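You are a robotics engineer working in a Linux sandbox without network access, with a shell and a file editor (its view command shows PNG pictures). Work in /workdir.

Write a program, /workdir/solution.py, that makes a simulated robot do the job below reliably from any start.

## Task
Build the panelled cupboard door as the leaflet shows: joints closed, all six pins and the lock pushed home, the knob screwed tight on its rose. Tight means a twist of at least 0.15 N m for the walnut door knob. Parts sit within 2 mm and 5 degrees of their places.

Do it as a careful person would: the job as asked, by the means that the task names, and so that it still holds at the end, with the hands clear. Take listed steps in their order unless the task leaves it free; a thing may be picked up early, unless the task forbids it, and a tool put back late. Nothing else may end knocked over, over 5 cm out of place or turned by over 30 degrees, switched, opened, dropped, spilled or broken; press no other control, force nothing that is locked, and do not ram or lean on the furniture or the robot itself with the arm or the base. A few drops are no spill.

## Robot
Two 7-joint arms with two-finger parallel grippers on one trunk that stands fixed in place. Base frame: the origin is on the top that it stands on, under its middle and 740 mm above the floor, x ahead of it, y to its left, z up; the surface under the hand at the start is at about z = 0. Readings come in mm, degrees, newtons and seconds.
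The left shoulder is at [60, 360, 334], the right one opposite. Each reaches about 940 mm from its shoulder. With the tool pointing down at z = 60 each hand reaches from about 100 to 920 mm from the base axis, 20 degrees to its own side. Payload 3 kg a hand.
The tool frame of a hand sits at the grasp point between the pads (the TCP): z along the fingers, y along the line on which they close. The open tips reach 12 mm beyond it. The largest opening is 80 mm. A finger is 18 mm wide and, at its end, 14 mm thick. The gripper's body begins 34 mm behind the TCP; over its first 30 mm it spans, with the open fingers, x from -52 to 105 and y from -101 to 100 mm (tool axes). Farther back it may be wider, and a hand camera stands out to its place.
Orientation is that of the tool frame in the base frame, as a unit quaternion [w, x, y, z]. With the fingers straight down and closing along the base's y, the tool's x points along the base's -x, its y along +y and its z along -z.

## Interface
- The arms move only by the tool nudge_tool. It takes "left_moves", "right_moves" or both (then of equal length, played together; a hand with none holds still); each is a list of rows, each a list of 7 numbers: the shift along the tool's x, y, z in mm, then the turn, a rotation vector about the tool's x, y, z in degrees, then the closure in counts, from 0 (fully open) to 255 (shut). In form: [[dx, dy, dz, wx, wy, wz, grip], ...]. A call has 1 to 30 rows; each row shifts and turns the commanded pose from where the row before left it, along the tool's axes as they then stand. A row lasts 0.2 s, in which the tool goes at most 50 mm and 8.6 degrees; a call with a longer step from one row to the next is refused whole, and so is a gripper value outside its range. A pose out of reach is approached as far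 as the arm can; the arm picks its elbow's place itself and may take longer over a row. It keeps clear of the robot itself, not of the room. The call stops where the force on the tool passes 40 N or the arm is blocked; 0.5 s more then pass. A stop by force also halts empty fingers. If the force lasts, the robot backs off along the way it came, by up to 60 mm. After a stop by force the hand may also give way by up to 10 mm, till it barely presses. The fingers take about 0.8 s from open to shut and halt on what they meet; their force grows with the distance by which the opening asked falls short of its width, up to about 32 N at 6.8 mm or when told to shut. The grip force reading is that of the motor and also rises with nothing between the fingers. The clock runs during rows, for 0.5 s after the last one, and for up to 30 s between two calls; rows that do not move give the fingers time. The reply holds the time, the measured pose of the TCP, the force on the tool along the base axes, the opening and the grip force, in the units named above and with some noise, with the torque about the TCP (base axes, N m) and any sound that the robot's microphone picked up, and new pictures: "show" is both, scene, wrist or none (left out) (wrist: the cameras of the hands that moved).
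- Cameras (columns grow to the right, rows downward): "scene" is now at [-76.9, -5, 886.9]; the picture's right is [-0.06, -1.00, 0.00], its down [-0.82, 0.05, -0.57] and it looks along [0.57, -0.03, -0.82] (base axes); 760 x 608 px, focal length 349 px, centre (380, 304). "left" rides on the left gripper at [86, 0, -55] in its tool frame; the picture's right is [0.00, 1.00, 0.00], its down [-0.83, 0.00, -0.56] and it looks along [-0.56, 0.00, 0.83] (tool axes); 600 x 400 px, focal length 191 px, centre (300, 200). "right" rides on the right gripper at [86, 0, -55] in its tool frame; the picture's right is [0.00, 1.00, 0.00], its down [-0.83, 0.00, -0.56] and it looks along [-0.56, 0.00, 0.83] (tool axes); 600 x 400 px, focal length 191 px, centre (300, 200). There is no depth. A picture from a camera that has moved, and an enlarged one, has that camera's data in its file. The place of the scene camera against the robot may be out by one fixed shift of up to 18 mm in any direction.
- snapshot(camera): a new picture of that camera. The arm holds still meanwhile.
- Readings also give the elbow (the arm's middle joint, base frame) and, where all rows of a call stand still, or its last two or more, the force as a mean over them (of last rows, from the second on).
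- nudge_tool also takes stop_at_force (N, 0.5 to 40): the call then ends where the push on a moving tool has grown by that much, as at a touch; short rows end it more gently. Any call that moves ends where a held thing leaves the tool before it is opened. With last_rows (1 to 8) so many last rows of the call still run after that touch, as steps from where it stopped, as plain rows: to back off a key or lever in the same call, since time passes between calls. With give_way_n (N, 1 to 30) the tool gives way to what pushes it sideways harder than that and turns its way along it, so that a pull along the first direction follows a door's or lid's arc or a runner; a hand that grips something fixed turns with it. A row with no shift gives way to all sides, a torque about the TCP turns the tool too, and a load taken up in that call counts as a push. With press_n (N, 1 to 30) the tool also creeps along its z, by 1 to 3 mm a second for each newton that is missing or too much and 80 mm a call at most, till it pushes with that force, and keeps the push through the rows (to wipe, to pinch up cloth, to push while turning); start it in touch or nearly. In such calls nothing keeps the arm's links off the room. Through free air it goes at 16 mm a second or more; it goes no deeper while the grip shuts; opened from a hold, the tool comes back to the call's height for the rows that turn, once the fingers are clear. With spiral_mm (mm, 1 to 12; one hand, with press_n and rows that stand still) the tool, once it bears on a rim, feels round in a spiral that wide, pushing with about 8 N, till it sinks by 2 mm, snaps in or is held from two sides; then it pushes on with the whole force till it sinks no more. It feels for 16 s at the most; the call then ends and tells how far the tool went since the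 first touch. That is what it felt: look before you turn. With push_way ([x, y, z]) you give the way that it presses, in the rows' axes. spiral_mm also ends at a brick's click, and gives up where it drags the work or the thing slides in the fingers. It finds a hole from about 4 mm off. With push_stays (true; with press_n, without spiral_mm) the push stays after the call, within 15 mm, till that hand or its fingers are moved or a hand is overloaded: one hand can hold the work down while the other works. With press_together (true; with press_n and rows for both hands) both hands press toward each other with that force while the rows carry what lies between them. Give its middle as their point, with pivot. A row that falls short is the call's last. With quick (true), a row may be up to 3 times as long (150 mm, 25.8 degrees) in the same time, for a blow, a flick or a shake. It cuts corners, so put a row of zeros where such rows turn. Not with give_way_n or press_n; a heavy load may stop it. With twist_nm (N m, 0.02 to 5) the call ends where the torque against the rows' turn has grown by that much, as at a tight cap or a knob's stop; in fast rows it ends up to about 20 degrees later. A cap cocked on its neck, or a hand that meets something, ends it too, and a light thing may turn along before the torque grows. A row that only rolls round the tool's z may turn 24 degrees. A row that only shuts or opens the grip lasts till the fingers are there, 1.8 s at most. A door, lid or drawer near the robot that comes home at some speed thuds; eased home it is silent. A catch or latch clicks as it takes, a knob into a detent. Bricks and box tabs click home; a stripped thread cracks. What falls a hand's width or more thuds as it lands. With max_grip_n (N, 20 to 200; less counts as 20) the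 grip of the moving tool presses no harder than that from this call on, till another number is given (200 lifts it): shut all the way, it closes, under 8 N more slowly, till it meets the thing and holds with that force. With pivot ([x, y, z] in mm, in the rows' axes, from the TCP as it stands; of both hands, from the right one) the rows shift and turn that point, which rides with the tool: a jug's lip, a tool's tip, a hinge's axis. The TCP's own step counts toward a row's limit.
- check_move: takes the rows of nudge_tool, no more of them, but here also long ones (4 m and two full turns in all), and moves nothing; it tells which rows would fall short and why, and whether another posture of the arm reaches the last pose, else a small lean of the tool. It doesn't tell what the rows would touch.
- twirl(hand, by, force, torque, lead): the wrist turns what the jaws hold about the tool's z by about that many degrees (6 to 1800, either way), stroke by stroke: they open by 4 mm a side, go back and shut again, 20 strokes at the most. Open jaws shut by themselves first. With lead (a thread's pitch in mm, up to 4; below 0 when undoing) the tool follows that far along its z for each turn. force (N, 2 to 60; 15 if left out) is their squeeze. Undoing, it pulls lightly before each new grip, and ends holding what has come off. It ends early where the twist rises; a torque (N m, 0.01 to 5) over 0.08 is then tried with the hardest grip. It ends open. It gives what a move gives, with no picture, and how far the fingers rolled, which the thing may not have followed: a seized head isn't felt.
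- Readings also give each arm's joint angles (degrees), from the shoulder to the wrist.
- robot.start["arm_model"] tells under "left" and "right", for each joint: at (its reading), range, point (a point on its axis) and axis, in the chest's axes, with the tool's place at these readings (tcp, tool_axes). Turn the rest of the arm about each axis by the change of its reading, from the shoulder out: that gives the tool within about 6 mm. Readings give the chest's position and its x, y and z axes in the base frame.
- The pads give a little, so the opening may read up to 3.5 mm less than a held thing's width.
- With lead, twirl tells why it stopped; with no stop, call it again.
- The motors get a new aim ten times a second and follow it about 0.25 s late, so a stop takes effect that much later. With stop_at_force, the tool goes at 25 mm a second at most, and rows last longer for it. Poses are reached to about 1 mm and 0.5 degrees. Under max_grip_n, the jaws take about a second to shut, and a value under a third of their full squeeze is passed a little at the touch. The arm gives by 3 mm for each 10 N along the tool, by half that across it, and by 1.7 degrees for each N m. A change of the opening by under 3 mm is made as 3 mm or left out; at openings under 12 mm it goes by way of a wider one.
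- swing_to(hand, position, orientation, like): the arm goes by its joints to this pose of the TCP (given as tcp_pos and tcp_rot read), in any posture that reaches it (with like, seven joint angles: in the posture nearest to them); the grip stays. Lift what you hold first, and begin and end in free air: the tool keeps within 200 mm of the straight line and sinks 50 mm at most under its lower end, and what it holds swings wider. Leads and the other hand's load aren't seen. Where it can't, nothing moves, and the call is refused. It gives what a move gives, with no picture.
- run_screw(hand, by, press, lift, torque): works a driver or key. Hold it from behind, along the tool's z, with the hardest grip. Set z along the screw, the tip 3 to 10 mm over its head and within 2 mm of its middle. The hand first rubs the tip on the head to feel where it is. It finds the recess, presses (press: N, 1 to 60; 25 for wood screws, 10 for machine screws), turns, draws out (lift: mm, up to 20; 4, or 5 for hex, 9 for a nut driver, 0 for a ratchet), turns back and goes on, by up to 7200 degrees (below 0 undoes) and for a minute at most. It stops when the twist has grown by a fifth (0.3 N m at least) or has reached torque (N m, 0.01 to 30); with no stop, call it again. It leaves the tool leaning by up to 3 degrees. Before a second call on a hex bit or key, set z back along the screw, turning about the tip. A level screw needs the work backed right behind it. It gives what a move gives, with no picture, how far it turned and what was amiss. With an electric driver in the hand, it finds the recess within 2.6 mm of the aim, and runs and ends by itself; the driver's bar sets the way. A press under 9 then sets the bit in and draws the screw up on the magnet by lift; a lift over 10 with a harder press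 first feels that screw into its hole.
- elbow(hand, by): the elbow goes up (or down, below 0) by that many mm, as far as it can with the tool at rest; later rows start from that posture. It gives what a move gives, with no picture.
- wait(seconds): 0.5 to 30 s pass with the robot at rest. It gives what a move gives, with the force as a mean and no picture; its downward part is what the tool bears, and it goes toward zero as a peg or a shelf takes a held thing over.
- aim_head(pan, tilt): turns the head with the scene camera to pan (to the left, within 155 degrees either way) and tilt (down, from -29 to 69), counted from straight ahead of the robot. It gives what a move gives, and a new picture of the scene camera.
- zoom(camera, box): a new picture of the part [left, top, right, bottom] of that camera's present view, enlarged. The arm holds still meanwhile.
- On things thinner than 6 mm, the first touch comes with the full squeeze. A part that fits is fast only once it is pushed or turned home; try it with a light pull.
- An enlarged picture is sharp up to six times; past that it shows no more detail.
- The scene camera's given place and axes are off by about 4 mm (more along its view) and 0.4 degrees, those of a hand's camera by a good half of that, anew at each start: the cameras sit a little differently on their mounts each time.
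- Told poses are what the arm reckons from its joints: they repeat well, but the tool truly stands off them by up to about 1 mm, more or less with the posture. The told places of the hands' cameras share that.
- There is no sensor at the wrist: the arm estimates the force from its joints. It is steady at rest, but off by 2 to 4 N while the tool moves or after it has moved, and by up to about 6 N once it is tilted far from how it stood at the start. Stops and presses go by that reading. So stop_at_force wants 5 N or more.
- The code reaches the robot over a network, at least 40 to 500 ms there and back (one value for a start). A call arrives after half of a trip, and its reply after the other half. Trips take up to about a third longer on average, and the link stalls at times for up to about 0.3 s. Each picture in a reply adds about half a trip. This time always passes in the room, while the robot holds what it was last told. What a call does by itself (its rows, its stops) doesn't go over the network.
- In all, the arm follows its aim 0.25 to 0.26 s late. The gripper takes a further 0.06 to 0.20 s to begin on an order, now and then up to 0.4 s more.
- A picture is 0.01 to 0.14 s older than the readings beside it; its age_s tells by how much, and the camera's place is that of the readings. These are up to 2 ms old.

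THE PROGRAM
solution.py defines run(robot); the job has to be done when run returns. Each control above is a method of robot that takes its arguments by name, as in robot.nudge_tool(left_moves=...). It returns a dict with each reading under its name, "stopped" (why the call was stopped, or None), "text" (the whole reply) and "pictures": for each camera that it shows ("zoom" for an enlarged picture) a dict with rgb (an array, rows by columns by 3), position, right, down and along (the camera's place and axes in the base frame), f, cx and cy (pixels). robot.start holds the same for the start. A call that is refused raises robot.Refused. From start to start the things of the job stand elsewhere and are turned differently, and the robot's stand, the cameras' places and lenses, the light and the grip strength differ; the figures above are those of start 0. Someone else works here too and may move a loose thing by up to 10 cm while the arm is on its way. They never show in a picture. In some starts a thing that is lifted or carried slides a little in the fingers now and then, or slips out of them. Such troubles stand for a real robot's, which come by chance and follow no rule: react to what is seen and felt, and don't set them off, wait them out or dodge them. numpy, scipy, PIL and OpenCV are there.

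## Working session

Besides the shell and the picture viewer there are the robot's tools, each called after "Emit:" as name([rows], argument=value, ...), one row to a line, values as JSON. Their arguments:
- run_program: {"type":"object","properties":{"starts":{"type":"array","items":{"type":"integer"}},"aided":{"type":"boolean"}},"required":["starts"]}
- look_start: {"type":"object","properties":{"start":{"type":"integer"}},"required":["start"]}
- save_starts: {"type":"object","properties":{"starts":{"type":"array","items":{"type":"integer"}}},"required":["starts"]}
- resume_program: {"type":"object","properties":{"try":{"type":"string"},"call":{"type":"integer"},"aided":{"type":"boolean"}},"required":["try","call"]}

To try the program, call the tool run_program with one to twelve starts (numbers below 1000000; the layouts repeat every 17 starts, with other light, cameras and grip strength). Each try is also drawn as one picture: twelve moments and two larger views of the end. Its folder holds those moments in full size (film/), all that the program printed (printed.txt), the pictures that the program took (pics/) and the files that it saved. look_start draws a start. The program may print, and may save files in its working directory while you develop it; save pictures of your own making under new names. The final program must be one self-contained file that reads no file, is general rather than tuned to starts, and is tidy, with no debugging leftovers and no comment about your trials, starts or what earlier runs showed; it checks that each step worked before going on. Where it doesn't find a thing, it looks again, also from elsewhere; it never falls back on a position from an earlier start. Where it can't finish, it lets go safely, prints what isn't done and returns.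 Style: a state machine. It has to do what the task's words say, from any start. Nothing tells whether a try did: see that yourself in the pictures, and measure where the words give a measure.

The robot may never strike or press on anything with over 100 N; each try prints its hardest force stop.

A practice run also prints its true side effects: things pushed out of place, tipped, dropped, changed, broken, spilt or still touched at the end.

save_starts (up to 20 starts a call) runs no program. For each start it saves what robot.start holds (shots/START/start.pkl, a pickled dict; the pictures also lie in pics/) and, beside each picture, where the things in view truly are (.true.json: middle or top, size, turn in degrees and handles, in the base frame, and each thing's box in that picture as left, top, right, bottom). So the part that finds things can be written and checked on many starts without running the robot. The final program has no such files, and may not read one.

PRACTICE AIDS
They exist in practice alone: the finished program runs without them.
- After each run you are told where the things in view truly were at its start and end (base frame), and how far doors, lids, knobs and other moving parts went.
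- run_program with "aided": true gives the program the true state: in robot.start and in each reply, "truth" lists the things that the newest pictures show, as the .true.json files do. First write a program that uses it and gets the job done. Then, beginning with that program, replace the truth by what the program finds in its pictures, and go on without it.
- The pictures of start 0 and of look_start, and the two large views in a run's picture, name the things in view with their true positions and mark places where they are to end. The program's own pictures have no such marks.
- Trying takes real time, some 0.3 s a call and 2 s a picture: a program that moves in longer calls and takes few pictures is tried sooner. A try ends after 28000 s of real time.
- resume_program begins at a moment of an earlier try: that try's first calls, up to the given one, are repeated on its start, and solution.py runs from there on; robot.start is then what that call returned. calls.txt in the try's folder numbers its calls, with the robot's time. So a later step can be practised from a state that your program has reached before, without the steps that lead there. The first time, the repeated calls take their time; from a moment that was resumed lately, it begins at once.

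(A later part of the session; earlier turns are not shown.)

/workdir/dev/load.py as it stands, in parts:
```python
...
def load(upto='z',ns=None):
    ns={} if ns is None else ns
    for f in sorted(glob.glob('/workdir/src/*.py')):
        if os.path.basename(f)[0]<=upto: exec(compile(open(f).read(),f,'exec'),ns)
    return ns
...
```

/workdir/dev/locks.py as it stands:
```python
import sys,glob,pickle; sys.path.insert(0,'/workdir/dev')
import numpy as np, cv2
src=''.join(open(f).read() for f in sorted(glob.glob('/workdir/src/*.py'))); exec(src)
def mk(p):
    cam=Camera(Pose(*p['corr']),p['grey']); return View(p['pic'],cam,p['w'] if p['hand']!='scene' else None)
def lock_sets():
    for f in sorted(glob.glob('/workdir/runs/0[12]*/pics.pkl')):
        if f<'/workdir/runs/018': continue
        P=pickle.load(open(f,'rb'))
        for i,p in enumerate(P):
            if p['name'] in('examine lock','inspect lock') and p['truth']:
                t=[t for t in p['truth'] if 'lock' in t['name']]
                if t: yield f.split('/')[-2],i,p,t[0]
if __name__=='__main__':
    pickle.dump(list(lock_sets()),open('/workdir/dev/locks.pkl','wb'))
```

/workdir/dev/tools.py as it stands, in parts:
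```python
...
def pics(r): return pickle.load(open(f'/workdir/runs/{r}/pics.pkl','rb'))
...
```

```bash
cd /workdir && cat src/c_vision.py
```

```text
# ---------------------------------------------------------------------------
# Vision: shapes are searched for in a top view and then fitted to edges
# ---------------------------------------------------------------------------

CAMERA_MOUNT = Pose([86, 0, -55], np.array([[0, 1, 0], [-0.827, 0, -0.563], [-0.563, 0, 0.827]]).T)

# Brightness, yellowness and redness against the grey board, and how far they vary. Oak and brass may shine.
MATERIALS = {"board": [((0.0, 0.0, 0.0), (0.7, 0.18, 0.1))],
             "paper": [((0.2, 0.2, 0.02), (0.6, 0.14, 0.06))],
             "oak": [((-0.1, 0.57, 0.105), (0.5, 0.1, 0.05)), ((0.3, 0.4, 0.07), (0.25, 0.08, 0.04))],
             "walnut": [((-0.5, 0.35, 0.2), (0.45, 0.11, 0.07))],
             "red": [((-0.6, 0.75, 0.6), (0.7, 0.3, 0.22))],
             "brass": [((-0.2, 0.85, 0.0), (0.9, 0.3, 0.06)), ((-0.7, 1.0, 0.065), (0.5, 0.14, 0.04)),
                       ((0.55, 0.3, -0.05), (0.18, 0.3, 0.08))]}
GOOD, FAIR, FOUND = 0.85, 0.72, 0.5  # grades of a fit's support; below the last it is no find


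def tint(rgb):
    """Logarithmic brightness, yellowness, and redness beyond that of brass."""
    r, g, b = np.moveaxis(np.log(rgb + 12), -1, 0)
    yellow = (r + g) / 2 - b
    return np.stack([(r + g + b) / 3, yellow, r - g - 0.27 * yellow], axis=-1)


def likeness(tints, material, slack=1):
    distances = [length((tints - colour) / np.multiply(spread, slack)) for colour, spread in MATERIALS[material]]
    return np.exp(-0.5 * np.min(distances, axis=0) ** 2)


@dataclass
class Camera:
    """What is learnt about a camera: how it truly sits and how the board looks to it."""
    correction: Pose = field(default_factory=Pose)
    grey: tuple = (4.9, -0.04, -0.03)


def finger_solids(opening):
    """The two fingers as convex pieces in the tool frame."""
    half = opening / 2
    pad = box(span(9), (half, half + 14), (-9, 12.2))
    arm = np.vstack([rectangle(span(10), (half + 4, half + 17), -9), rectangle(span(11), (half + 10, half + 31), -34)])
    return [piece * [1, side, 1] for piece in (pad, arm) for side in (1, -1)]


class View:
    """A picture with its camera; `opening` is given for a hand's camera."""

    def __init__(self, picture, camera, opening=None):
        self.camera = camera
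        self.told = Pose(picture["position"], np.array([picture["right"], picture["down"], picture["along"]]).T)
        self.focal, self.centre = picture["f"], np.array([picture["cx"], picture["cy"]]) - 0.5
        self.rgb = cv2.GaussianBlur(np.asarray(picture["rgb"], np.float32)[..., :3], (0, 0), 0.8)
        self.floor = -np.inf  # what lies lower is sunk in something
        self.open = np.zeros(self.rgb.shape[:2], np.uint8)
        self.open[3:-3, 3:-3] = 1
        if opening is not None:
            self.open[max(0, int(self.centre[1] + 0.84 * self.focal)):] = 0
            hand = self.told @ CAMERA_MOUNT.inv
            self.hide([hand @ piece for piece in finger_solids(opening)])

    @property
    def pose(self):
        return self.told @ self.camera.correction

    def project(self, points):
        local = self.pose.inv @ points
        return self.centre + self.focal * local[..., :2] / np.maximum(local[..., 2:], 1.0)

    def rays(self, pixels):
        flat_rays = (pixels - self.centre) / self.focal
        return unit(np.concatenate([flat_rays, np.ones_like(flat_rays[..., :1])], axis=-1) @ self.pose.rot.T)

    def scale(self, point):
        """Pixels to the millimetre at a point."""
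        return self.focal / max((self.pose.inv @ point)[2], 20.0)

    def mask(self, solids):
        mask = np.zeros(self.rgb.shape[:2], np.uint8)
        for solid in solids:
            pixels = np.clip(self.project(solid), -4000, 4000)
            cv2.fillConvexPoly(mask, cv2.convexHull(np.round(pixels * 8).astype(np.int32)), 1, shift=3)
        return mask

    def hide(self, solids):
        self.open[cv2.dilate(self.mask(solids), np.ones((5, 5))) > 0] = 0

    def sees(self, pixels):
        return lookup(self.open, pixels, cv2.INTER_NEAREST) > 0

    def tints(self, points):
        """The tints at those of the points that are in sight."""
        pixels = self.project(points)
        return tint(lookup(self.rgb, pixels))[self.sees(pixels)]

    def balance(self, board_points):
        """Learn the board's grey; it is the least yellow thing at the points."""
        tints = self.tints(board_points)
        self.camera.grey = np.median(tints[tints[:, 1] < np.percentile(tints[:, 1], 10) + 0.15], axis=0)


def lookup(image, pixels, mode=cv2.INTER_LINEAR):
    """Values of an image at an array of pixel positions; zero outside it."""
    grid = np.clip(pixels, -9999, 9999).astype(np.float32).reshape(pixels.shape[0], -1, 2)
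    return cv2.remap(image, grid[..., 0], grid[..., 1], mode).reshape(pixels.shape[:-1] + image.shape[2:])


def silhouette(view, shape, pose):
    """Points and tangents, in the part's frame, of the outline that a view has of it."""
    points, tangents = [], []
    for solid in shape.solids:
        pixels = view.project(pose @ solid).astype(np.float32)
        hull = loop(solid[cv2.convexHull(pixels, clockwise=True, returnPoints=False)[:, 0]])
        steps = np.diff(hull, axis=0)
        counts = np.maximum(1, length(steps) // 1.5).astype(int)
        shares = np.concatenate([(np.arange(count) + 0.5) / count for count in counts])[:, None]
        points.append(np.repeat(hull[:-1], counts, axis=0) + shares * np.repeat(steps, counts, axis=0))
        tangents.append(np.repeat(unit(steps), counts, axis=0))
    points, tangents = np.vstack(points), np.vstack(tangents)
    pixels, normals = image_normals(view, pose, points, tangents)
    outer = lookup(view.mask([pose @ solid for solid in shape.solids]), pixels + 2 * normals, cv2.INTER_NEAREST) == 0
    return points[outer], tangents[outer]


def image_normals(view, pose, points, tangents):
    pixels = view.project(pose @ points)
    along = unit(view.project(pose @ (points + 0.1 * tangents)) - pixels)
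    return pixels, along[:, ::-1] * [-1, 1]


@dataclass
class Edges:
    """Model points, each with the plane through the camera in which its edge was found."""
    view: View
    points: np.ndarray
    planes: np.ndarray
    strength: np.ndarray

    def gaps(self, pose):
        return np.sum(self.planes * (pose @ self.points - self.view.pose.pos), axis=1)


def find_edges(view, shape, pose, reach):
    """Look for each visible edge of the shape within `reach` mm of where `pose` puts it."""
    points, tangents = shape.points, shape.tangents
    if angle_between(pose.axis, view.pose.pos - pose.pos) > 78:
        points, tangents = points[:0], tangents[:0]
    if shape.round:
        points, tangents = (np.vstack(pair) for pair in zip((points, tangents), silhouette(view, shape, pose)))
    if len(points) < 8:
        return None
    pixels, normals = image_normals(view, pose, points, tangents)
    seen = view.sees(pixels) & ((pose @ points)[:, 2] > view.floor)
    if seen.sum() < 8:
        return None
    points, pixels, normals = points[seen], pixels[seen], normals[seen]
    scale = view.scale(pose @ shape.middle)
    limit = max(2, int(reach * scale + 0.5))
    steps = np.arange(-limit - 4, limit + 5)
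    across, along = normals[:, None] * steps[:, None], normals[:, None, ::-1] * [1, -1]
    profile = np.mean([lookup(view.rgb, pixels[:, None] + across + side * along) for side in (-1.2, 0, 1.2)], axis=0)
    change = length(profile[:, 2:] - profile[:, :-2])
    before, here, after = change[:, 2:-4], change[:, 3:-3], change[:, 4:-2]
    inside, outside = tint(profile[:, 1:-7]), tint(profile[:, 7:-1])
    alike = likeness(inside - view.camera.grey, shape.material, (1.5, 2, 2.5))
    contrast = length((inside - outside) * [1, 2, 2])
    merit = (here >= before) * (here > after) * alike * contrast ** 2 / (contrast ** 2 + 0.2 ** 2)
    offsets = steps[4:-4]
    best = (np.arange(len(points)), np.argmax(merit * (here + 8) ** 0.5 * np.exp(-0.5 * (offsets / limit) ** 2), axis=1))
    bend = np.minimum(before[best] + after[best] - 2 * here[best], -1e-6)
    shift = offsets[best[1]] + np.clip(0.5 * (before[best] - after[best]) / bend, -0.5, 0.5)
    found = pixels + normals * shift[:, None]
    planes = unit(np.cross(view.rays(found - along[:, 0]), view.rays(found + along[:, 0])))
    return Edges(view, points, planes, merit[best])


@dataclass
class Fit:
    """A fitted pose and the share of the shape's visible edges that were found there."""
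    shape: Shape
    pose: Pose
    support: float = 0.0
    edges: list = field(default_factory=list)
    examined: bool = False

    @property
    def toppled(self):
        return self.pose.tilt > 45

    @property
    def evidence(self):
        return self.support ** 2 * sum(len(found.points) for found in self.edges)


def fit(views, shape, start, spread, reaches=(3, 3, 2, 1.2, 0.8), axes=np.eye(3)):
    """Fit a pose to the edges. `spread` says how far it may shift along and turn about `axes`."""
    pose, edges = start, []
    origin = start @ shape.middle
    for reach in reaches:
        edges = [found for found in (find_edges(view, shape, pose, reach) for view in views) if found]
        if not edges:
            return Fit(shape, pose)
        for _ in range(3):
            middle = pose @ shape.middle
            drift = np.r_[(middle - origin) @ axes, turn_of(pose.rot @ start.rot.T) @ axes]
            rows, targets = [np.diag(1 / np.array(spread, float))], [-drift / spread]
            for found in edges:
                gaps, noise = found.gaps(pose), 0.3 + 0.7 / found.view.scale(middle)
                weights = np.sqrt(found.strength / (1 + (gaps / max(0.4 * reach, noise)) ** 2) ** 2) / (2 * noise)
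                levers = np.radians(np.cross(pose @ found.points - middle, found.planes))
                rows.append(np.hstack([found.planes @ axes, levers @ axes]) * weights[:, None])
                targets.append(-gaps * weights)
            step = np.linalg.lstsq(np.vstack(rows), np.concatenate(targets), rcond=None)[0]
            rot = turn(axes @ step[3:]) @ pose.rot
            pose = Pose(middle + axes @ step[:3] - rot @ shape.middle, rot)
    hits = [(np.abs(found.gaps(pose)) < 0.3 + 0.7 / found.view.scale(pose.pos)) * np.minimum(found.strength / 0.4, 1)
            for found in edges]
    return Fit(shape, pose, float(np.concatenate(hits).mean()), edges)


def edge_layers(image):
    """Edge directions as doubled angles, of unit length where the edge is clear."""
    dx, dy = (np.atleast_3d(cv2.Sobel(image.astype(np.float32), cv2.CV_32F, *order)) / 8 for order in ((1, 0), (0, 1)))
    edges = np.sum((dx + 1j * dy) ** 2, axis=-1)
    return np.dstack([edges.real, edges.imag]) / (np.abs(edges)[..., None] + 0.06 ** 2)


def top_view(views, material, grid, pitch):
    """Edge directions and likeness to the material at a level grid of points."""
    tints, seen = np.zeros(grid.shape), np.zeros(grid.shape[:2], np.uint8)
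    for view in views:
        pixels = view.project(grid)
        shown = view.sees(pixels)
        if shown.any():
            smooth = cv2.GaussianBlur(view.rgb, (0, 0), 0.3 * pitch * view.scale(grid.mean(axis=(0, 1))))
            tints[shown], seen[shown] = tint(lookup(smooth, pixels)[shown]) - view.camera.grey, 1
    layers = np.dstack([edge_layers(tints * [1, 2, 2]), likeness(tints, material)])
    return cv2.GaussianBlur((layers * cv2.erode(seen, np.ones((3, 3)))[..., None]).astype(np.float32), (0, 0), 0.7)


def template(shape, pose, eye, pitch, half):
    """The layers of `top_view` as the shape alone would fill them; the grid lies at z = 0."""
    def painted(pieces):
        image = np.zeros((4 * half + 2, 4 * half + 2), np.uint8)
        for piece in (pose @ piece for piece in pieces):
            shadow = (eye + (piece - eye) * eye[2] / (eye[2] - piece[:, 2:]))[:, :2]
            cv2.fillConvexPoly(image, cv2.convexHull(np.round((shadow / pitch + half) * 16 + 4).astype(np.int32)), 255, shift=3)
        return cv2.resize(image, None, fx=0.5, fy=0.5, interpolation=cv2.INTER_AREA) / 255

    holes = painted(shape.holes if pose.tilt < 45 else [])
    inside = painted(shape.solids) * (1 - holes)
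    top = inside if shape.round else painted([solid[solid[:, 2] == solid[:, 2].max()] for solid in shape.solids]) * (1 - holes)
    edges = edge_layers(0.1 * inside + 0.3 * top)
    around = cv2.dilate(inside, np.ones((9, 9))) - cv2.dilate(inside, np.ones((3, 3)))
    return np.dstack([edges / length(edges).sum(), top / top.sum() - 0.5 * around / around.sum()]).astype(np.float32)


def search(views, shape, rest, frame, half, pitch):
    """Scores and poses of the shape, resting level with a frame and within `half` of it."""
    upright = rest.tilt < 45
    plane = frame.moved(UP * (shape.face if upright else shape.width / 2))
    margin, steps = int((shape.size + shape.height / 2) / pitch) + 4, int(half / pitch)
    line = np.arange(-steps - margin, steps + margin + 1) * pitch
    grid = np.dstack([*np.meshgrid(line, line), np.zeros((len(line), len(line)))])
    eye = views[0].pose.pos
    layers = top_view([view for view in views if length(view.pose.pos - eye) < 3], shape.material, plane @ grid, pitch)
    yaws = [0] if shape.round and upright else np.linspace(0, 360 if shape.round else 180, int(shape.size / pitch) + 2, endpoint=False)
    poses = [plane.inv @ frame @ flat(0, 0, 0, yaw) @ rest for yaw in yaws]
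    scores = [cv2.matchTemplate(layers, template(shape, pose, plane.inv @ eye, pitch, margin), cv2.TM_CCORR) for pose in poses]
    best, which = np.max(scores, axis=0), np.argmax(scores, axis=0)
    window = int(max(shape.width / 2, 20) / pitch) | 1
    return [(best[row, column], plane @ poses[which[row, column]].moved(grid[row + margin, column + margin]))
            for row, column in np.argwhere((best == cv2.dilate(best, np.ones((window, window)))) & (best > 0.25))]


def colour_share(views, shape, pose):
    """How much of the shape, placed at the pose, is in sight and has its material's colour."""
    middle = shape.cloud.mean(axis=0)
    points = pose @ (middle + 0.75 * (shape.cloud - middle))
    alike = [likeness(view.tints(points) - view.camera.grey, shape.material) for view in views]
    return float(np.concatenate(alike).sum() / max(sum(map(len, alike)), 0.7 * len(points)))


def stances(shape):
    """The ways in which a shape may rest: what shows of it, its pose, and variants with the same outline."""
    if shape in (BOARD, EASEL_FOOT):
        return [(shape, Pose(), [Pose()])]
    if shape is ROSE:
        return [(side, Pose(), [Pose()]) for side in (ROSE, ROSE_BACK)]
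    if shape.round:
        ways = [Pose(), shape.turned(AHEAD * 180)]
        return [(PIN_HEAD, Pose(), ways[:1]) if shape is PIN else (shape, Pose(), ways), (shape, shape.on_side(), ways)]
    flips = [Pose(), HALF_TURN] if shape in (HANGING, CLOSING) else [Pose()]
    leans = [0 * AHEAD, 12 * AHEAD, -12 * AHEAD, 12 * LEFT, -12 * LEFT]
    return [(shape, Pose(), [flip @ shape.turned(lean) for lean in leans for flip in flips])]


def same_place(shape, pose, other):
    """Whether a shape at a pose would be just another reading of a known thing."""
    offset = other.pose.inv @ pose @ shape.middle - other.shape.middle
    if shape.round or other.shape.round:
        return shape.round and other.shape.round and length(offset[:2]) < 0.5 * (shape.width + other.shape.width) + 4
    inside = np.all(np.abs(offset[:2]) < other.shape.corners[:, :2].max(axis=0))
    return inside and shape.material == other.shape.material and abs(wrap(4 * (pose.yaw - other.pose.yaw))) < 30


def locate(views, shape, frames, half, floors=(BOARD_Z,), wanted=1, known=(), spread=(8, 8, 4, 6, 6, 8)):
    """The best distinct fits of the shape within `half` of any of the frames, apart from the known things."""
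    pitch = max(2 / max(view.scale(frames[0].pos) for view in views), shape.size / 45)
    reaches = max(pitch, 2) * np.array([2, 1.5, 1.5, 1, 0.6, 0.4])
    fits = []

    def taken(pose, things):
        return any(same_place(shape, pose, other) for other in things if other.support > GOOD)

    for floor, (showing, rest, ways) in itertools.product(floors, stances(shape)):
        spots = [spot for frame in frames for spot in search(views, showing, rest, frame.levelled(floor), half, pitch)]
        spots = (pose for _, pose in sorted(spots, key=lambda spot: -spot[0]) if not taken(pose, [*known, *fits]))
        for spot in itertools.islice(spots, wanted + 5):
            for way in ways:
                one = fit(views, showing, spot @ way, spread, reaches)
                one.support *= min(1, colour_share(views, showing, one.pose) / 0.35) * (0.85 if one.toppled else 1)
                one.shape, one.support = shape, 0.0 if taken(one.pose, known) else one.support
                fits = distinct([*fits, one], wanted)
                if one.support > GOOD or one.support < 0.2:
                    break
            if len(fits) == wanted and fits[-1].support > GOOD:
                return fits
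    return [one for one in fits if one.support > FOUND]


def distinct(fits, count):
    """The best of the fits that are not readings of one another."""
    kept = []
    for one in sorted(fits, key=lambda one: -one.support):
        if len(kept) < count and not any(same_place(one.shape, one.pose, other) for other in kept):
            kept.append(one)
    return kept


def camera_correction(fits, start):
    """How a hand's camera truly sits, from fits of one level, unmoved part seen from several sides."""
    def misfit(x):
        pose, correction = flat(*x[6:8], start.pos[2], x[8]), twist(x[:6])
        gaps = [x[:3] / 3, x[3:6] / 0.4]
        for found in (found for one in fits for found in one.edges):
            local = (found.view.told @ correction).inv @ pose @ found.points
            gaps.append(np.sum(found.planes @ found.view.pose.rot * local, axis=1) * np.sqrt(found.strength))
        return np.concatenate(gaps)

    x = least_squares(misfit, np.r_[np.zeros(6), start.pos[:2], start.yaw], loss="soft_l1", f_scale=0.5).x
    return twist(x[:6]), flat(*x[6:8], start.pos[2], x[8])


def stripes(view, rail):
    """How unevenly the rail's side that faces the camera is lit from top to bottom; a groove shows so."""
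    side = np.sign((rail.pose.inv @ view.pose.pos)[1])
    heights = np.linspace(3.5, 16.5, 27)
    face = box(np.linspace(-35, 35, 36), [side * rail.shape.width / 2], heights).reshape(36, 27, 3)
    profile = np.median(tint(lookup(view.rgb, view.project(rail.pose @ face)))[..., 0], axis=0)
    return np.std(profile - np.polyval(np.polyfit(heights, profile, 1), heights))


def chamfer(view, pose):
    """How much the light on a rose's near rim differs from that on its face; its back has no chamfer."""
    face, rim = circle(11, ROSE.height), circle(13.2, ROSE.height)
    near = unit(rim * [1, 1, 0]) @ unit((pose.inv @ view.pose.pos) * [1, 1, 0]) > -0.3
    face, rim = (tint(lookup(view.rgb, view.project(pose @ ring[near])))[:, 0] for ring in (face, rim))
    return np.median(np.abs(rim - face))


def along_slot(views, pose):
    """An upright lock's pose, turned the short way until its x axis runs along the dark key slot."""
    angles, radii = np.radians(np.arange(180)), np.r_[-3:-1:5j, 1:3:5j]
    face = np.dstack([np.outer(np.cos(angles), radii), np.outer(np.sin(angles), radii), np.full((180, 10), LOCK.height)])
    light = sum(tint(lookup(view.rgb, view.project(pose @ face)))[..., 0].mean(axis=1) for view in views)
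    return pose @ flat(0, 0, 0, np.degrees(np.angle(-light @ np.exp(2j * angles))) / 2)
```

```bash
cd /workdir && cat dev/lg.sh dev/st.sh dev/cnt.sh; ls; ls -d runs/* 2>/dev/null | tail -5; dev/lg.sh 037_start217 360 440 | cut -c1-190 | head -150
```

```text
#!/bin/bash
# lg.sh run from_call to_call : log between the states that begin at those calls
awk -v a=$2 -v b=$3 '/^[A-Z]/{match($0,/call=[0-9]+/); c=substr($0,RSTART+5,RLENGTH-5)+0} c>=a && c<=b' /workdir/runs/$1/log.txt | grep -v "pic [0-9]" | sed 's/  */ /g; s/\[ /[/g' | cut -c1-${4:-150}
#!/bin/bash
# st.sh run from to : one line per state
awk -v a=$2 -v b=$3 '/^[A-Z]/{match($0,/call=[0-9]+/); c=substr($0,RSTART+5,RLENGTH-5)+0} c>=a && c<=b' /workdir/runs/$1/log.txt | grep -v "^      \|^    fit\|cpu\|loc BOARD\|loc EASEL" | awk '/^[A-Z]/{s=$1} !(s=="SURVEY" && /loc/) && !(s=="CHOOSE" && /course/)' | sed 's/  */ /g; s/ t=[0-9]*//; s/\[ /[/g; s/ now .*//; s/call=/@/' | tr '\n' ';' | sed 's/;\([A-Z]\)/\n\1/g' | cut -c1-${4:-170} | grep -v "^CHOOSE\|^SURVEY"
#!/bin/bash
# states that took many calls or came up often
for d in /workdir/runs/$1*; do awk -v n=${d##*_start} '/^[A-Z]/{match($0,/call=[0-9]+/); c=substr($0,RSTART+5,RLENGTH-5)+0; if(s!="" && c-p>17 && s!~/^CALIB/ && s!~/^EXAMINE (top|wide)/) o=o" ["s" "c-p"@"p"]"; s=$0; sub(/ t=.*/,"",s); p=c; k[s]++} END{for(x in k) if(k[x]>2 && x!~/^(SURVEY|CHOOSE|INSPECT|FIND_B|RECOVER|EXAMINE|GRASP|CARRY|SET_D)/) o=o" {"x" x"k[x]"}"; print n":"o}' $d/log.txt; done
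dev
pics
runs
shots
solution.py
src
start0
tmp
runs/037_start219
runs/037_start220
runs/037_start221
runs/037_start222
runs/037_start223
LINE_UP closing stile t=498 call=360
 #363 nudge l [90. -126.9 65.8] y-89 w44.5 g0 F[2.3 -0.2 1.8] j3=20 e524 
 #364 nudge l [90.1 -126.7 65.8] y-90 w0.0 g20 F[2.3 -0.2 1.8] j3=20 e524 
 #365 nudge l [90.4 -126.3 24.9] y-90 w0.0 g20 F[-0.5 1.6 -0.3] j3=18 e502 
 #366 nudge l [89.7 -118. 24.9] y-90 w0.0 g20 F[-0.4 -1. 1.1] j3=17 e505 
 #367 nudge l [89.3 -122.6 25.1] y-90 w0.0 g20 F[1.7 0.7 1.3] j3=18 e503 
 splay [np.float64(1.7), np.float64(0.6)]
PUSH closing stile t=509 call=367
 #370 nudge l [192.6 -0.5 66.2] y-0 w0.0 g20 F[0.8 -1.4 1.9] j3=2 e527 
 #371 nudge l [192.6 -0.6 66.2] y-0 w79.9 g0 F[0.8 -1.4 2. ] j3=2 e527 
 #372 nudge l [192.6 0.2 25.3] y-0 w79.9 g0 F[-0.3 1.6 1.6] j3=1 e503 
 #373 nudge l [171.3 0.2 25.2] y0 w79.9 g0 F[1.4 -2.5 1.2] j3=1 e515 TOUCH 
 #374 nudge l [175.8 0.4 24.8] y-0 w79.9 g0 F[1.1 -0.2 0.5] j3=1 e512 
INSPECT closing stile t=521 call=374
 #377 nudge l [100. -0.4 164.8] y-0 w79.9 g0 F[-0.4 0.2 0.7] j3=2 e611 
 true [143.9 0.9] z[9.0, 41.0] y0 t0
 fit HANGING 0.91/177[0.0 0.0 9.0 y0.0 t0]
 fit CLOSING 1.00/232[143.8 0.7 9.1 y-0.1 t0] 1.00/232[143.8 0.7 9.1 y-0.1 t0]
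 fit TOP_RAIL 0.70/66[62.5 -88.7 8.9 y0.4 t0]
 fit WIDE_RAIL 0.67/62[62.1 84.4 9.0 y0.1 t0]
 door moved [-0.1 0.3 -0.2 y0.1 t0] now [438.1 46.0 -0.1 y-0.2 t0]
 at [143.8 0.7 9.1 y-0.1 t0] 
LINE_UP closing stile t=524 call=378
 splay [np.float64(-0.8), np.float64(0.5)]
PUSH closing stile t=524 call=378
 #381 nudge l [178.7 -0. 66.4] y-0 w79.9 g0 F[0.8 1.8 1.2] j3=1 e534 
 #382 nudge l [178.9 -0.1 25.2] y-0 w79.9 g0 F[0.1 1.6 2.4] j3=2 e511 
 #383 nudge l [171.3 0.1 25.4] y0 w79.9 g0 F[2.3 0.5 1.2] j3=1 e515 TOUCH 
 #384 nudge l [176.7 0.3 25.3] y0 w79.9 g0 F[1.9 -1.1 1.2] j3=1 e512 
INSPECT closing stile t=531 call=384
 #387 nudge l [99.4 0.2 164.9] y-0 w79.9 g0 F[1.7 -1.9 0.5] j3=3 e611 
 true [143.9 1.4] z[9.0, 41.0] y0 t0
 fit HANGING 0.93/186[0.0 0.0 9.0 y0.0 t0]
 fit CLOSING 1.00/232[143.6 1.6 9.1 y0.1 t0] 1.00/232[143.6 1.6 9.1 y0.1 t0]
 fit TOP_RAIL 0.69/64[62.9 -88.3 8.9 y0.8 t0]
 fit WIDE_RAIL 0.67/62[62.3 84.4 9.0 y0.1 t0]
 door moved [-0.1 -0.2 0.2 y0.0 t0] now [438.0 45.8 0.1 y-0.1 t0]
 at [143.6 1.6 9.1 y0.1 t0] 
LINE_UP closing stile t=534 call=388
 splay [np.float64(-1.6), np.float64(0.6)]
PUSH closing stile t=534 call=388
 #391 nudge l [179. 0.3 66.3] y0 w79.9 g0 F[0.8 -0.5 1.1] j3=2 e534 
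 #392 nudge l [179.7 -0.4 25.8] y-0 w79.9 g0 F[1.3 2. 0.3] j3=1 e511 
 #393 nudge l [171.4 0.1 26. ] y-0 w79.9 g0 F[0.3 -0.4 2. ] j3=2 e516 TOUCH 
 #394 nudge l [175.8 0.2 25.8] y-0 w79.9 g0 F[-0.6 0.2 0.9] j3=2 e513 
INSPECT closing stile t=542 call=394
 #397 nudge l [100.7 -0.8 164.7] y-0 w79.9 g0 F[1.7 0.8 1.3] j3=3 e610 
 true [144. 1.6] z[9.0, 41.0] y0 t0
 fit HANGING 0.93/189[0.0 0.0 9.0 y-0.0 t0]
 fit CLOSING 1.00/232[143.7 1.8 9.1 y-0.2 t0] 1.00/232[143.8 1.8 9.1 y-0.2 t0]
 fit TOP_RAIL 0.68/62[62.9 -88.2 8.9 y0.9 t0]
 fit WIDE_RAIL 0.66/60[62.3 84.4 9.0 y0.1 t0]
 door moved [0.0 0.3 -0.1 y-0.0 t0] now [438.0 46.1 -0.0 y-0.2 t0]
 at [143.7 1.8 9.1 y-0.2 t0] 
LINE_UP closing stile t=545 call=398
 splay [np.float64(-1.9), np.float64(0.6)]
PUSH closing stile t=545 call=398
 #401 nudge l [179.1 0.2 66.1] y1 w79.9 g0 F[0.9 0.2 -1.9] j3=2 e534 
 #402 nudge l [179.4 -0.2 25.3] y-0 w79.9 g0 F[0.6 1.2 1.9] j3=2 e510 
 #403 nudge l [171.2 0.5 25.3] y-0 w79.9 g0 F[0.3 0.4 1.5] j3=2 e515 TOUCH 
 #404 nudge l [176.5 0.2 25.1] y-0 w79.9 g0 F[0.7 -0.7 0.6] j3=2 e512 
INSPECT closing stile t=553 call=404
 #407 nudge l [98.9 0.2 164.5] y-0 w79.9 g0 F[-0.7 -0.4 2.6] j3=3 e612 
 true [144. 1.3] z[9.0, 41.0] y0 t0
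 fit HANGING 0.94/191[0.0 0.0 9.0 y-0.0 t0]
 fit CLOSING 1.00/232[143.7 1.8 9.1 y-0.1 t0] 1.00/232[143.8 1.8 9.1 y-0.1 t0]
 fit TOP_RAIL 0.70/66[63.0 -88.2 8.9 y0.9 t0]
 fit WIDE_RAIL 0.68/65[62.1 84.4 9.0 y0.1 t0]
 door moved [-0.1 -0.2 0.0 y-0.0 t0] now [437.9 45.9 -0.0 y-0.2 t0]
 at [143.7 1.8 9.1 y-0.1 t0] 
LINE_UP closing stile t=556 call=408
 splay [np.float64(-1.9), np.float64(0.6)]
PUSH closing stile t=556 call=408
 #411 nudge l [179. 0.4 66.2] y-0 w79.9 g0 F[1.2 -1.7 0.8] j3=2 e534 
 #412 nudge l [179.2 -0.9 25.6] y0 w79.9 g0 F[-0.9 0.2 1.6] j3=2 e511 
 #413 nudge l [171.3 0.4 25.5] y0 w79.9 g0 F[-0.2 -0.8 1.5] j3=2 e515 TOUCH 
 #414 nudge l [176.3 0.2 25.4] y0 w79.9 g0 F[1.9 0.7 -0.8] j3=2 e512 
INSPECT closing stile t=563 call=414
 #417 nudge l [99.9 -0.2 164.7] y0 w79.9 g0 F[0.9 1.1 1.4] j3=3 e611 
 true [144.1 1.6] z[9.0, 41.0] y0 t0
 fit HANGING 0.95/194[0.0 0.0 9.0 y0.0 t0]
 fit CLOSING 1.00/232[143.6 2.1 9.1 y0.2 t0] 1.00/232[143.7 2.1 9.1 y0.2 t0]
 fit TOP_RAIL 0.71/67[63.1 -88.1 8.9 y1.0 t0]
 fit WIDE_RAIL 0.66/61[62.3 84.6 9.0 y0.4 t0]
 door moved [-0.1 0.4 -0.1 y-0.0 t0] now [437.8 46.3 -0.1 y-0.2 t0]
 at [143.6 2.1 9.1 y0.2 t0] 
LINE_UP closing stile t=566 call=418
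 #421 nudge l [90.1 126.1 67.3] y-90 w79.9 g0 F[0.1 -0.5 2.1] j3=14 e596 
 #422 nudge l [90.1 126.1 67.2] y-90 w0.0 g20 F[0.1 -0.6 2.2] j3=13 e595 
 #423 nudge l [89.3 125.9 24.7] y-90 w0.0 g19 F[2.4 0.6 1. ] j3=11 e571 
 #424 nudge l [90.5 118.3 24.6] y-90 w0.0 g19 F[1.4 1.1 1.4] j3=10 e570 
 #425 nudge l [90.4 123.2 24.6] y-90 w0.0 g19 F[0.6 -0.2 0.2] j3=10 e571 
 splay [np.float64(-2.2), np.float64(1.2)]
PUSH closing stile t=578 call=425
 #428 nudge l [179.9 0.7 66.9] y-179 w0.0 g20 F[0.9 0.8 0.2] j3=30 e518 
 #429 nudge l [180. 0. 66.9] y-179 w79.9 g0 F[1. 0.9 0.7] j3=30 e518 
 #430 nudge l [178.9 0.3 24.7] y-180 w79.9 g0 F[1.5 1.6 1.3] j3=27 e494 
 #431 nudge l [171.1 0.4 25.6] y-180 w79.9 g0 F[1. 1.4 1.7] j3=27 e498 TOUCH 
 #432 nudge l [175.8 0.4 24.8] y180 w79.9 g0 F[0.5 0.4 0.6] j3=28 e495 
INSPECT closing stile t=589 call=432
 #435 nudge l [99.3 0.7 164.5] y-180 w79.9 g0 F[2.1 -1. 0.4] j3=40 e602 
 true [144.2 1.2] z[9.0, 41.0] y0 t0
 fit HANGING 0.92/182[0.0 0.0 9.0 y-0.0 t0]
 fit CLOSING 0.99/226[143.8 1.9 9.0 y0.1 t0] 0.98/224[143.8 1.9 9.0 y0.1 t0]
 fit TOP_RAIL 0.70/65[63.2 -88.2 8.8 y0.9 t0]
 fit WIDE_RAIL 0.65/59[62.5 84.5 8.9 y0.3 t0]
 door moved [0.1 -0.3 0.2 y0.1 t0] now [437.9 45.9 0.1 y-0.1 t0]
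 at [143.8 1.9 9.0 y0.1 t0] 
LINE_UP closing stile t=592 call=436
 splay [np.float64(-2.0), np.float64(0.9)]
PUSH closing stile t=592 call=436
 #439 nudge l [179.3 -0.5 66.4] y180 w79.9 g0 F[-0.7 0.2 0.3] j3=30 e517 
 #440 nudge l [179. -0.1 25.6] y-180 w79.9 g0 F[1.7 0.3 3.5] j3=28 e493 
 #441 nudge l [171.3 0.2 25. ] y-180 w79.9 g0 F[1.5 0.1 1.2] j3=28 e497 TOUCH 
 #442 nudge l [176.5 -0.1 24.8] y-180 w79.9 g0 F[0.5 -1. 1.2] j3=28 e494 
```

```bash
cd /workdir && dev/lg.sh 037_start217 320 359 | cut -c1-150 | tail -42; echo ......; dev/lg.sh 037_start217 443 640 | grep -A0 "^ at\|splay\|TOUCH\|true" | cut -c1-110 | tail -75
```

```text
 door moved [0.0 0.1 0.3 y-0.0 t0] now [438.0 46.0 0.1 y-0.2 t0]
 at [61.4 35.0 9.0 y-0.2 t0] done
SURVEY lower panel t=458 call=334
 #336 nudge l [-19.8 433.2 301.1] y0 w20.1 g0 F[1.5 -1.6 1.4] j3=-12 e650 
 loc CLOSING 1.00[164.1 -175.0 9.0 y90.0 t0]
 loc KNOB 0.93[271.1 130.9 9.2 y-0.1 t0]
 loc PIN 0.99[121.4 263.4 11.9 y-0.2 t2] 0.99[121.5 221.3 11.9 y-0.0 t3] 0.99[163.8 179.6 11.9 y0.0 t3] 0.98[121.9 179.4 11.9 y0.0 t3] 0.98[163.6 263.
 loc LOCK 0.84[140.4 418.4 8.5 y-0.1 t0]
 loc ROSE 0.73[233.4 200.4 18.8 y-0.1 t2]
 cpu 3.6
CHOOSE lower panel t=463 call=338
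 course left 1.72 grip [0. 28. 15.] 0 tilts [0, 0] w 38 goal [156.0 0.0 9.0 y0.0 t0]
EXAMINE closing stile t=463 call=339
 #341 nudge l [94.5 -250. 135.5] y-60 w20.1 g0 F[-0.4 -0.7 2.5] j3=14 e491 
 true [162.6 -175.4] z[9.0, 41.0] y90 t0
 loc CLOSING 1.00[162.7 -174.8 9.0 y89.7 t0]
 course left 1.69 grip [0. 28. 15.] -1 tilts [0, 0] w 38 goal [156.0 0.0 9.0 y0.0 t0]
GRASP closing stile t=473 call=343
 #344 nudge l [94.3 -250.1 135.2] y-60 w45.2 g0 F[-0.4 -0.7 2.5] j3=14 e491 
 #346 nudge l [135.3 -174.2 66.1] y-1 w45.2 g0 F[1.4 0.3 0.9] j3=2 e485 
 #347 nudge l [134.1 -175.2 23.6] y-0 w45.2 g0 F[2.3 -0.5 0.8] j3=2 e459 
 #348 nudge l [134.1 -175.2 23.7] y-0 w37.7 g28 F[2.6 -0.8 0.3] j3=2 e460 
 grip [0. 28.7 14.8] 0.0
CARRY closing stile t=482 call=348
 #350 nudge l [155.1 28.8 68.5] y-90 w37.7 g28 F[2.5 0. -0.2] j3=18 e550 
 true [156. 0.6] z[53.0, 85.0] y0 t0
 fit CLOSING 0.95/131[155.1 1.0 53.2 y0.2 t0] 0.95/131[155.1 0.9 53.2 y0.2 t0]
 grip [0. 28.7 14.8] 0.0
SET_DOWN closing stile t=486 call=351
 #353 nudge l [155.9 29. 69. ] y-90 w37.7 g28 F[0.2 -0.4 0. ] j3=18 e550 
 #354 nudge l [155.9 29.1 29.4] y-90 w37.7 g28 F[0.2 -0.1 0.8] j3=16 e527 
 #355 nudge l [156.5 28.1 24.1] y-90 w37.7 g28 F[0.5 0.6 1.7] j3=16 e523 TOUCH 
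 #356 nudge l [156.4 28.1 24. ] y-90 w44.5 g0 F[0.5 -0.5 1.5] j3=16 e523 
INSPECT closing stile t=494 call=356
 #359 nudge l [100.3 0.4 164.1] y180 w44.5 g0 F[0.7 0.4 0.7] j3=43 e600 
 true [157. -0.4] z[9.0, 41.0] y0 t0
 fit HANGING 0.88/147[0.0 0.0 9.0 y-0.0 t0]
 fit CLOSING 1.00/232[157.1 0.1 9.1 y0.3 t0] 1.00/232[157.1 0.1 9.1 y0.3 t0]
 fit TOP_RAIL 0.74/74[62.5 -89.8 8.9 y-0.7 t0]
 fit WIDE_RAIL 0.75/78[62.0 84.4 8.9 y0.1 t0]
 door moved [0.1 -0.3 -0.0 y-0.0 t0] now [438.1 45.7 0.0 y-0.2 t0]
 at [157.1 0.1 9.1 y0.3 t0] 
......
--
 at [141.3 1.3 9.0 y-2.2 t0] 
--
 splay [np.float64(-2.1), np.float64(-0.2)]
--
 #529 nudge l [169.9 0.2 26.1] y180 w79.9 g0 F[-0.6 0.1 0.1] j3=31 e494 TOUCH 
--
 true [141.4 0.6] z[9.0, 41.0] y-2 t0
--
 at [141.2 1.4 9.0 y-2.2 t0] 
--
 splay [np.float64(-2.1), np.float64(-0.2)]
--
 #539 nudge l [170.1 0.4 26.1] y180 w79.9 g0 F[2.9 -0.1 1.3] j3=31 e494 TOUCH 
--
 true [141.5 0.4] z[9.0, 41.0] y-2 t0
--
 at [141.1 1.3 9.0 y-2.3 t0] 
--
 splay [np.float64(-2.1), np.float64(-0.2)]
--
 #549 nudge l [170. -0.3 26.1] y180 w79.9 g0 F[3.2 -0.4 0.6] j3=31 e494 TOUCH 
--
 true [141.6 0.4] z[9.0, 41.0] y-2 t0
--
 at [141.2 1.3 9.1 y-2.3 t0] 
--
 splay [np.float64(-2.0), np.float64(-0.1)]
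--
 #559 nudge l [170.7 0.7 25.4] y180 w79.9 g0 F[2.1 2. 4.7] j3=31 e493 TOUCH 
--
 true [141.9 1.4] z[9.0, 41.0] y-2 t0
--
 at [141.2 1.4 9.0 y-2.3 t0] 
--
 splay [np.float64(-2.1), np.float64(-0.1)]
--
 #569 nudge l [170.4 0.3 25.5] y180 w79.9 g0 F[3.2 0.2 0.1] j3=31 e494 TOUCH 
--
 true [141.6 0.2] z[9.0, 41.0] y-2 t0
--
 at [141.1 1.3 9.0 y-2.3 t0] 
--
 splay [np.float64(-2.0), np.float64(-0.1)]
--
 #579 nudge l [170.1 -0.6 25.1] y180 w79.9 g0 F[1. 0.9 -0.3] j3=32 e493 TOUCH 
--
 true [141.6 0.3] z[9.0, 41.0] y-2 t0
--
 at [141.2 1.1 9.0 y-2.3 t0] 
--
 splay [np.float64(-1.9), np.float64(-0.2)]
--
 #589 nudge l [170. -0. 25.4] y180 w79.9 g0 F[0.5 -0.3 -0.5] j3=32 e493 TOUCH 
--
 true [139.8 0.5] z[9.0, 41.0] y-1 t0
--
 at [139.0 1.0 9.0 y-1.4 t0] 
--
 splay [np.float64(-1.6), np.float64(1.1)]
--
 #608 nudge l [151.6 -0.2 25.8] y-180 w79.9 g0 F[2.3 0.9 1.1] j3=33 e500 TOUCH 
--
 true [124.7 -0.7] z[9.0, 41.0] y0 t0
--
 at [123.9 0.4 9.0 y0.1 t0] done
--
 true [123. 179.5] z[12.0, 46.0] y0 t0
--
 true [123.1 263.1] z[12.0, 46.0] y0 t0
--
 true [123.1 263.1] z[12.0, 46.0] y0 t0
--
 true [7.8 -90.2] z[52.0, 87.0] y-29 t1
 true [7.8 -90.2] z[52.0, 87.0] y-29 t1
```

```bash
cd /workdir && cat dev/splay.py; cat dev/ed.py; cat dev/build.py; cat dev/p/done.py
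```

```text
from locks import *
np.set_printoptions(precision=1,suppress=True,linewidth=200)
import os
if not os.path.exists('/workdir/dev/splay.pkl'):
    out=[]
    for f in sorted(glob.glob('/workdir/runs/0*/pics.pkl')):
        if f<'/workdir/runs/024': continue
        P=pickle.load(open(f,'rb'))
        I=[i for i,p in enumerate(P) if p['name']=='inspect closing stile']
        out+=[(f.split('/')[-2],i,P[i]) for i in I[:3]+I[5:40:15]]
    pickle.dump(out,open('/workdir/dev/splay.pkl','wb'))
last=None
for run,i,p in pickle.load(open('/workdir/dev/splay.pkl','rb')):
    v=mk(p); door=Pose(*p['door']); s=fit([v],HANGING,door@flat(0,0,9),(4,4,1.5,.5,.5,2),WIDE_REACHES); door=s.pose.levelled(s.pose.pos[2])@flat(0,0,-9)
    msg=[]
    for pl in leaflet():
        if pl.groove:
            f=fit([v],pl.shape,door@pl.home,(2,3,0.7,0.5,0.5,4),WIDE_REACHES,door.rot); at=door.inv@f.pose
            msg.append(f"{f.support:.2f} {-pl.groove*((at@[69,0,0])[1]-pl.home.pos[1]):4.1f}")
    print(('\n'+run[4:]) if run!=last else '','|',*msg,end=''); last=run
def sub(f,a,b):
    f='/workdir/'+f; s=open(f).read(); assert s.count(a)==1,(f,s.count(a),a); open(f,'w').write(s.replace(a,b))
def between(f,a,b,new):
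    f='/workdir/'+f; s=open(f).read(); i=s.index(a); j=s.index(b,i+1) if b else len(s); open(f,'w').write(s[:i]+new+s[j:])
A,B,C,D,E,F=('src/'+n+'.py' for n in('a_geometry','b_kit','c_vision','d_arm','e_bench','f_job')); L='dev/p/log.py'
"""build.py [upto] [extra files...] -> solution.py"""
import sys,glob,os
upto=sys.argv[1] if len(sys.argv)>1 else 'z'
s=''.join(open(f).read() for f in sorted(glob.glob('/workdir/src/*.py')) if os.path.basename(f)[0]<=upto)
for f in sys.argv[2:]: s+='\n\n'+open(f).read()
open('/workdir/solution.py','w').write(s)
compile(s,'solution.py','exec'); print(len(s.split('\n')),'lines')
DONE=7; UPTO=13; MAX_STEPS=40
```

```bash
cd /workdir/dev && cat > stall.py <<'E'
from locks import *
np.set_printoptions(precision=1,suppress=True,linewidth=200)
P=pickle.load(open('/workdir/runs/037_start217/pics.pkl','rb'))
for i,p in enumerate(P):
    if p['name']!='inspect closing stile' : continue
    T={t['name']:t for t in p['truth']}
    h=[t for n,t in T.items() if 'hanging' in n][0]; c=np.array(h['centre'][:2],float)
    out=[]
    for t in p['truth']:
        if any(k in t['name'] for k in ('rail','panel','closing')):
            out.append(f"{t['name'][:4]} {np.array(t['centre'][:2])-c} y{t['yaw']-90} z{t['foot_top_z'][0]}")
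    if i<66 or i%4==0: print(i,h['yaw'],*out)
E
python3 stall.py; cat locks.py | head -20
```

```text
import sys,glob,pickle; sys.path.insert(0,'/workdir/dev')
import numpy as np, cv2
src=''.join(open(f).read() for f in sorted(glob.glob('/workdir/src/*.py'))); exec(src)
def mk(p):
    cam=Camera(Pose(*p['corr']),p['grey']); return View(p['pic'],cam,p['w'] if p['hand']!='scene' else None)
def lock_sets():
    for f in sorted(glob.glob('/workdir/runs/0[12]*/pics.pkl')):
        if f<'/workdir/runs/018': continue
        P=pickle.load(open(f,'rb'))
        for i,p in enumerate(P):
            if p['name'] in('examine lock','inspect lock') and p['truth']:
                t=[t for t in p['truth'] if 'lock' in t['name']]
                if t: yield f.split('/')[-2],i,p,t[0]
if __name__=='__main__':
    pickle.dump(list(lock_sets()),open('/workdir/dev/locks.pkl','wb'))Traceback (most recent call last):
  File "/workdir/dev/stall.py", line 7, in <module>
    h=[t for n,t in T.items() if 'hanging' in n][0]; c=np.array(h['centre'][:2],float)
      ~~~~~~~~~~~~~~~~~~~~~~~~~~~~~~~~~~~~~~~~~~^^^
IndexError: list index out of range
```

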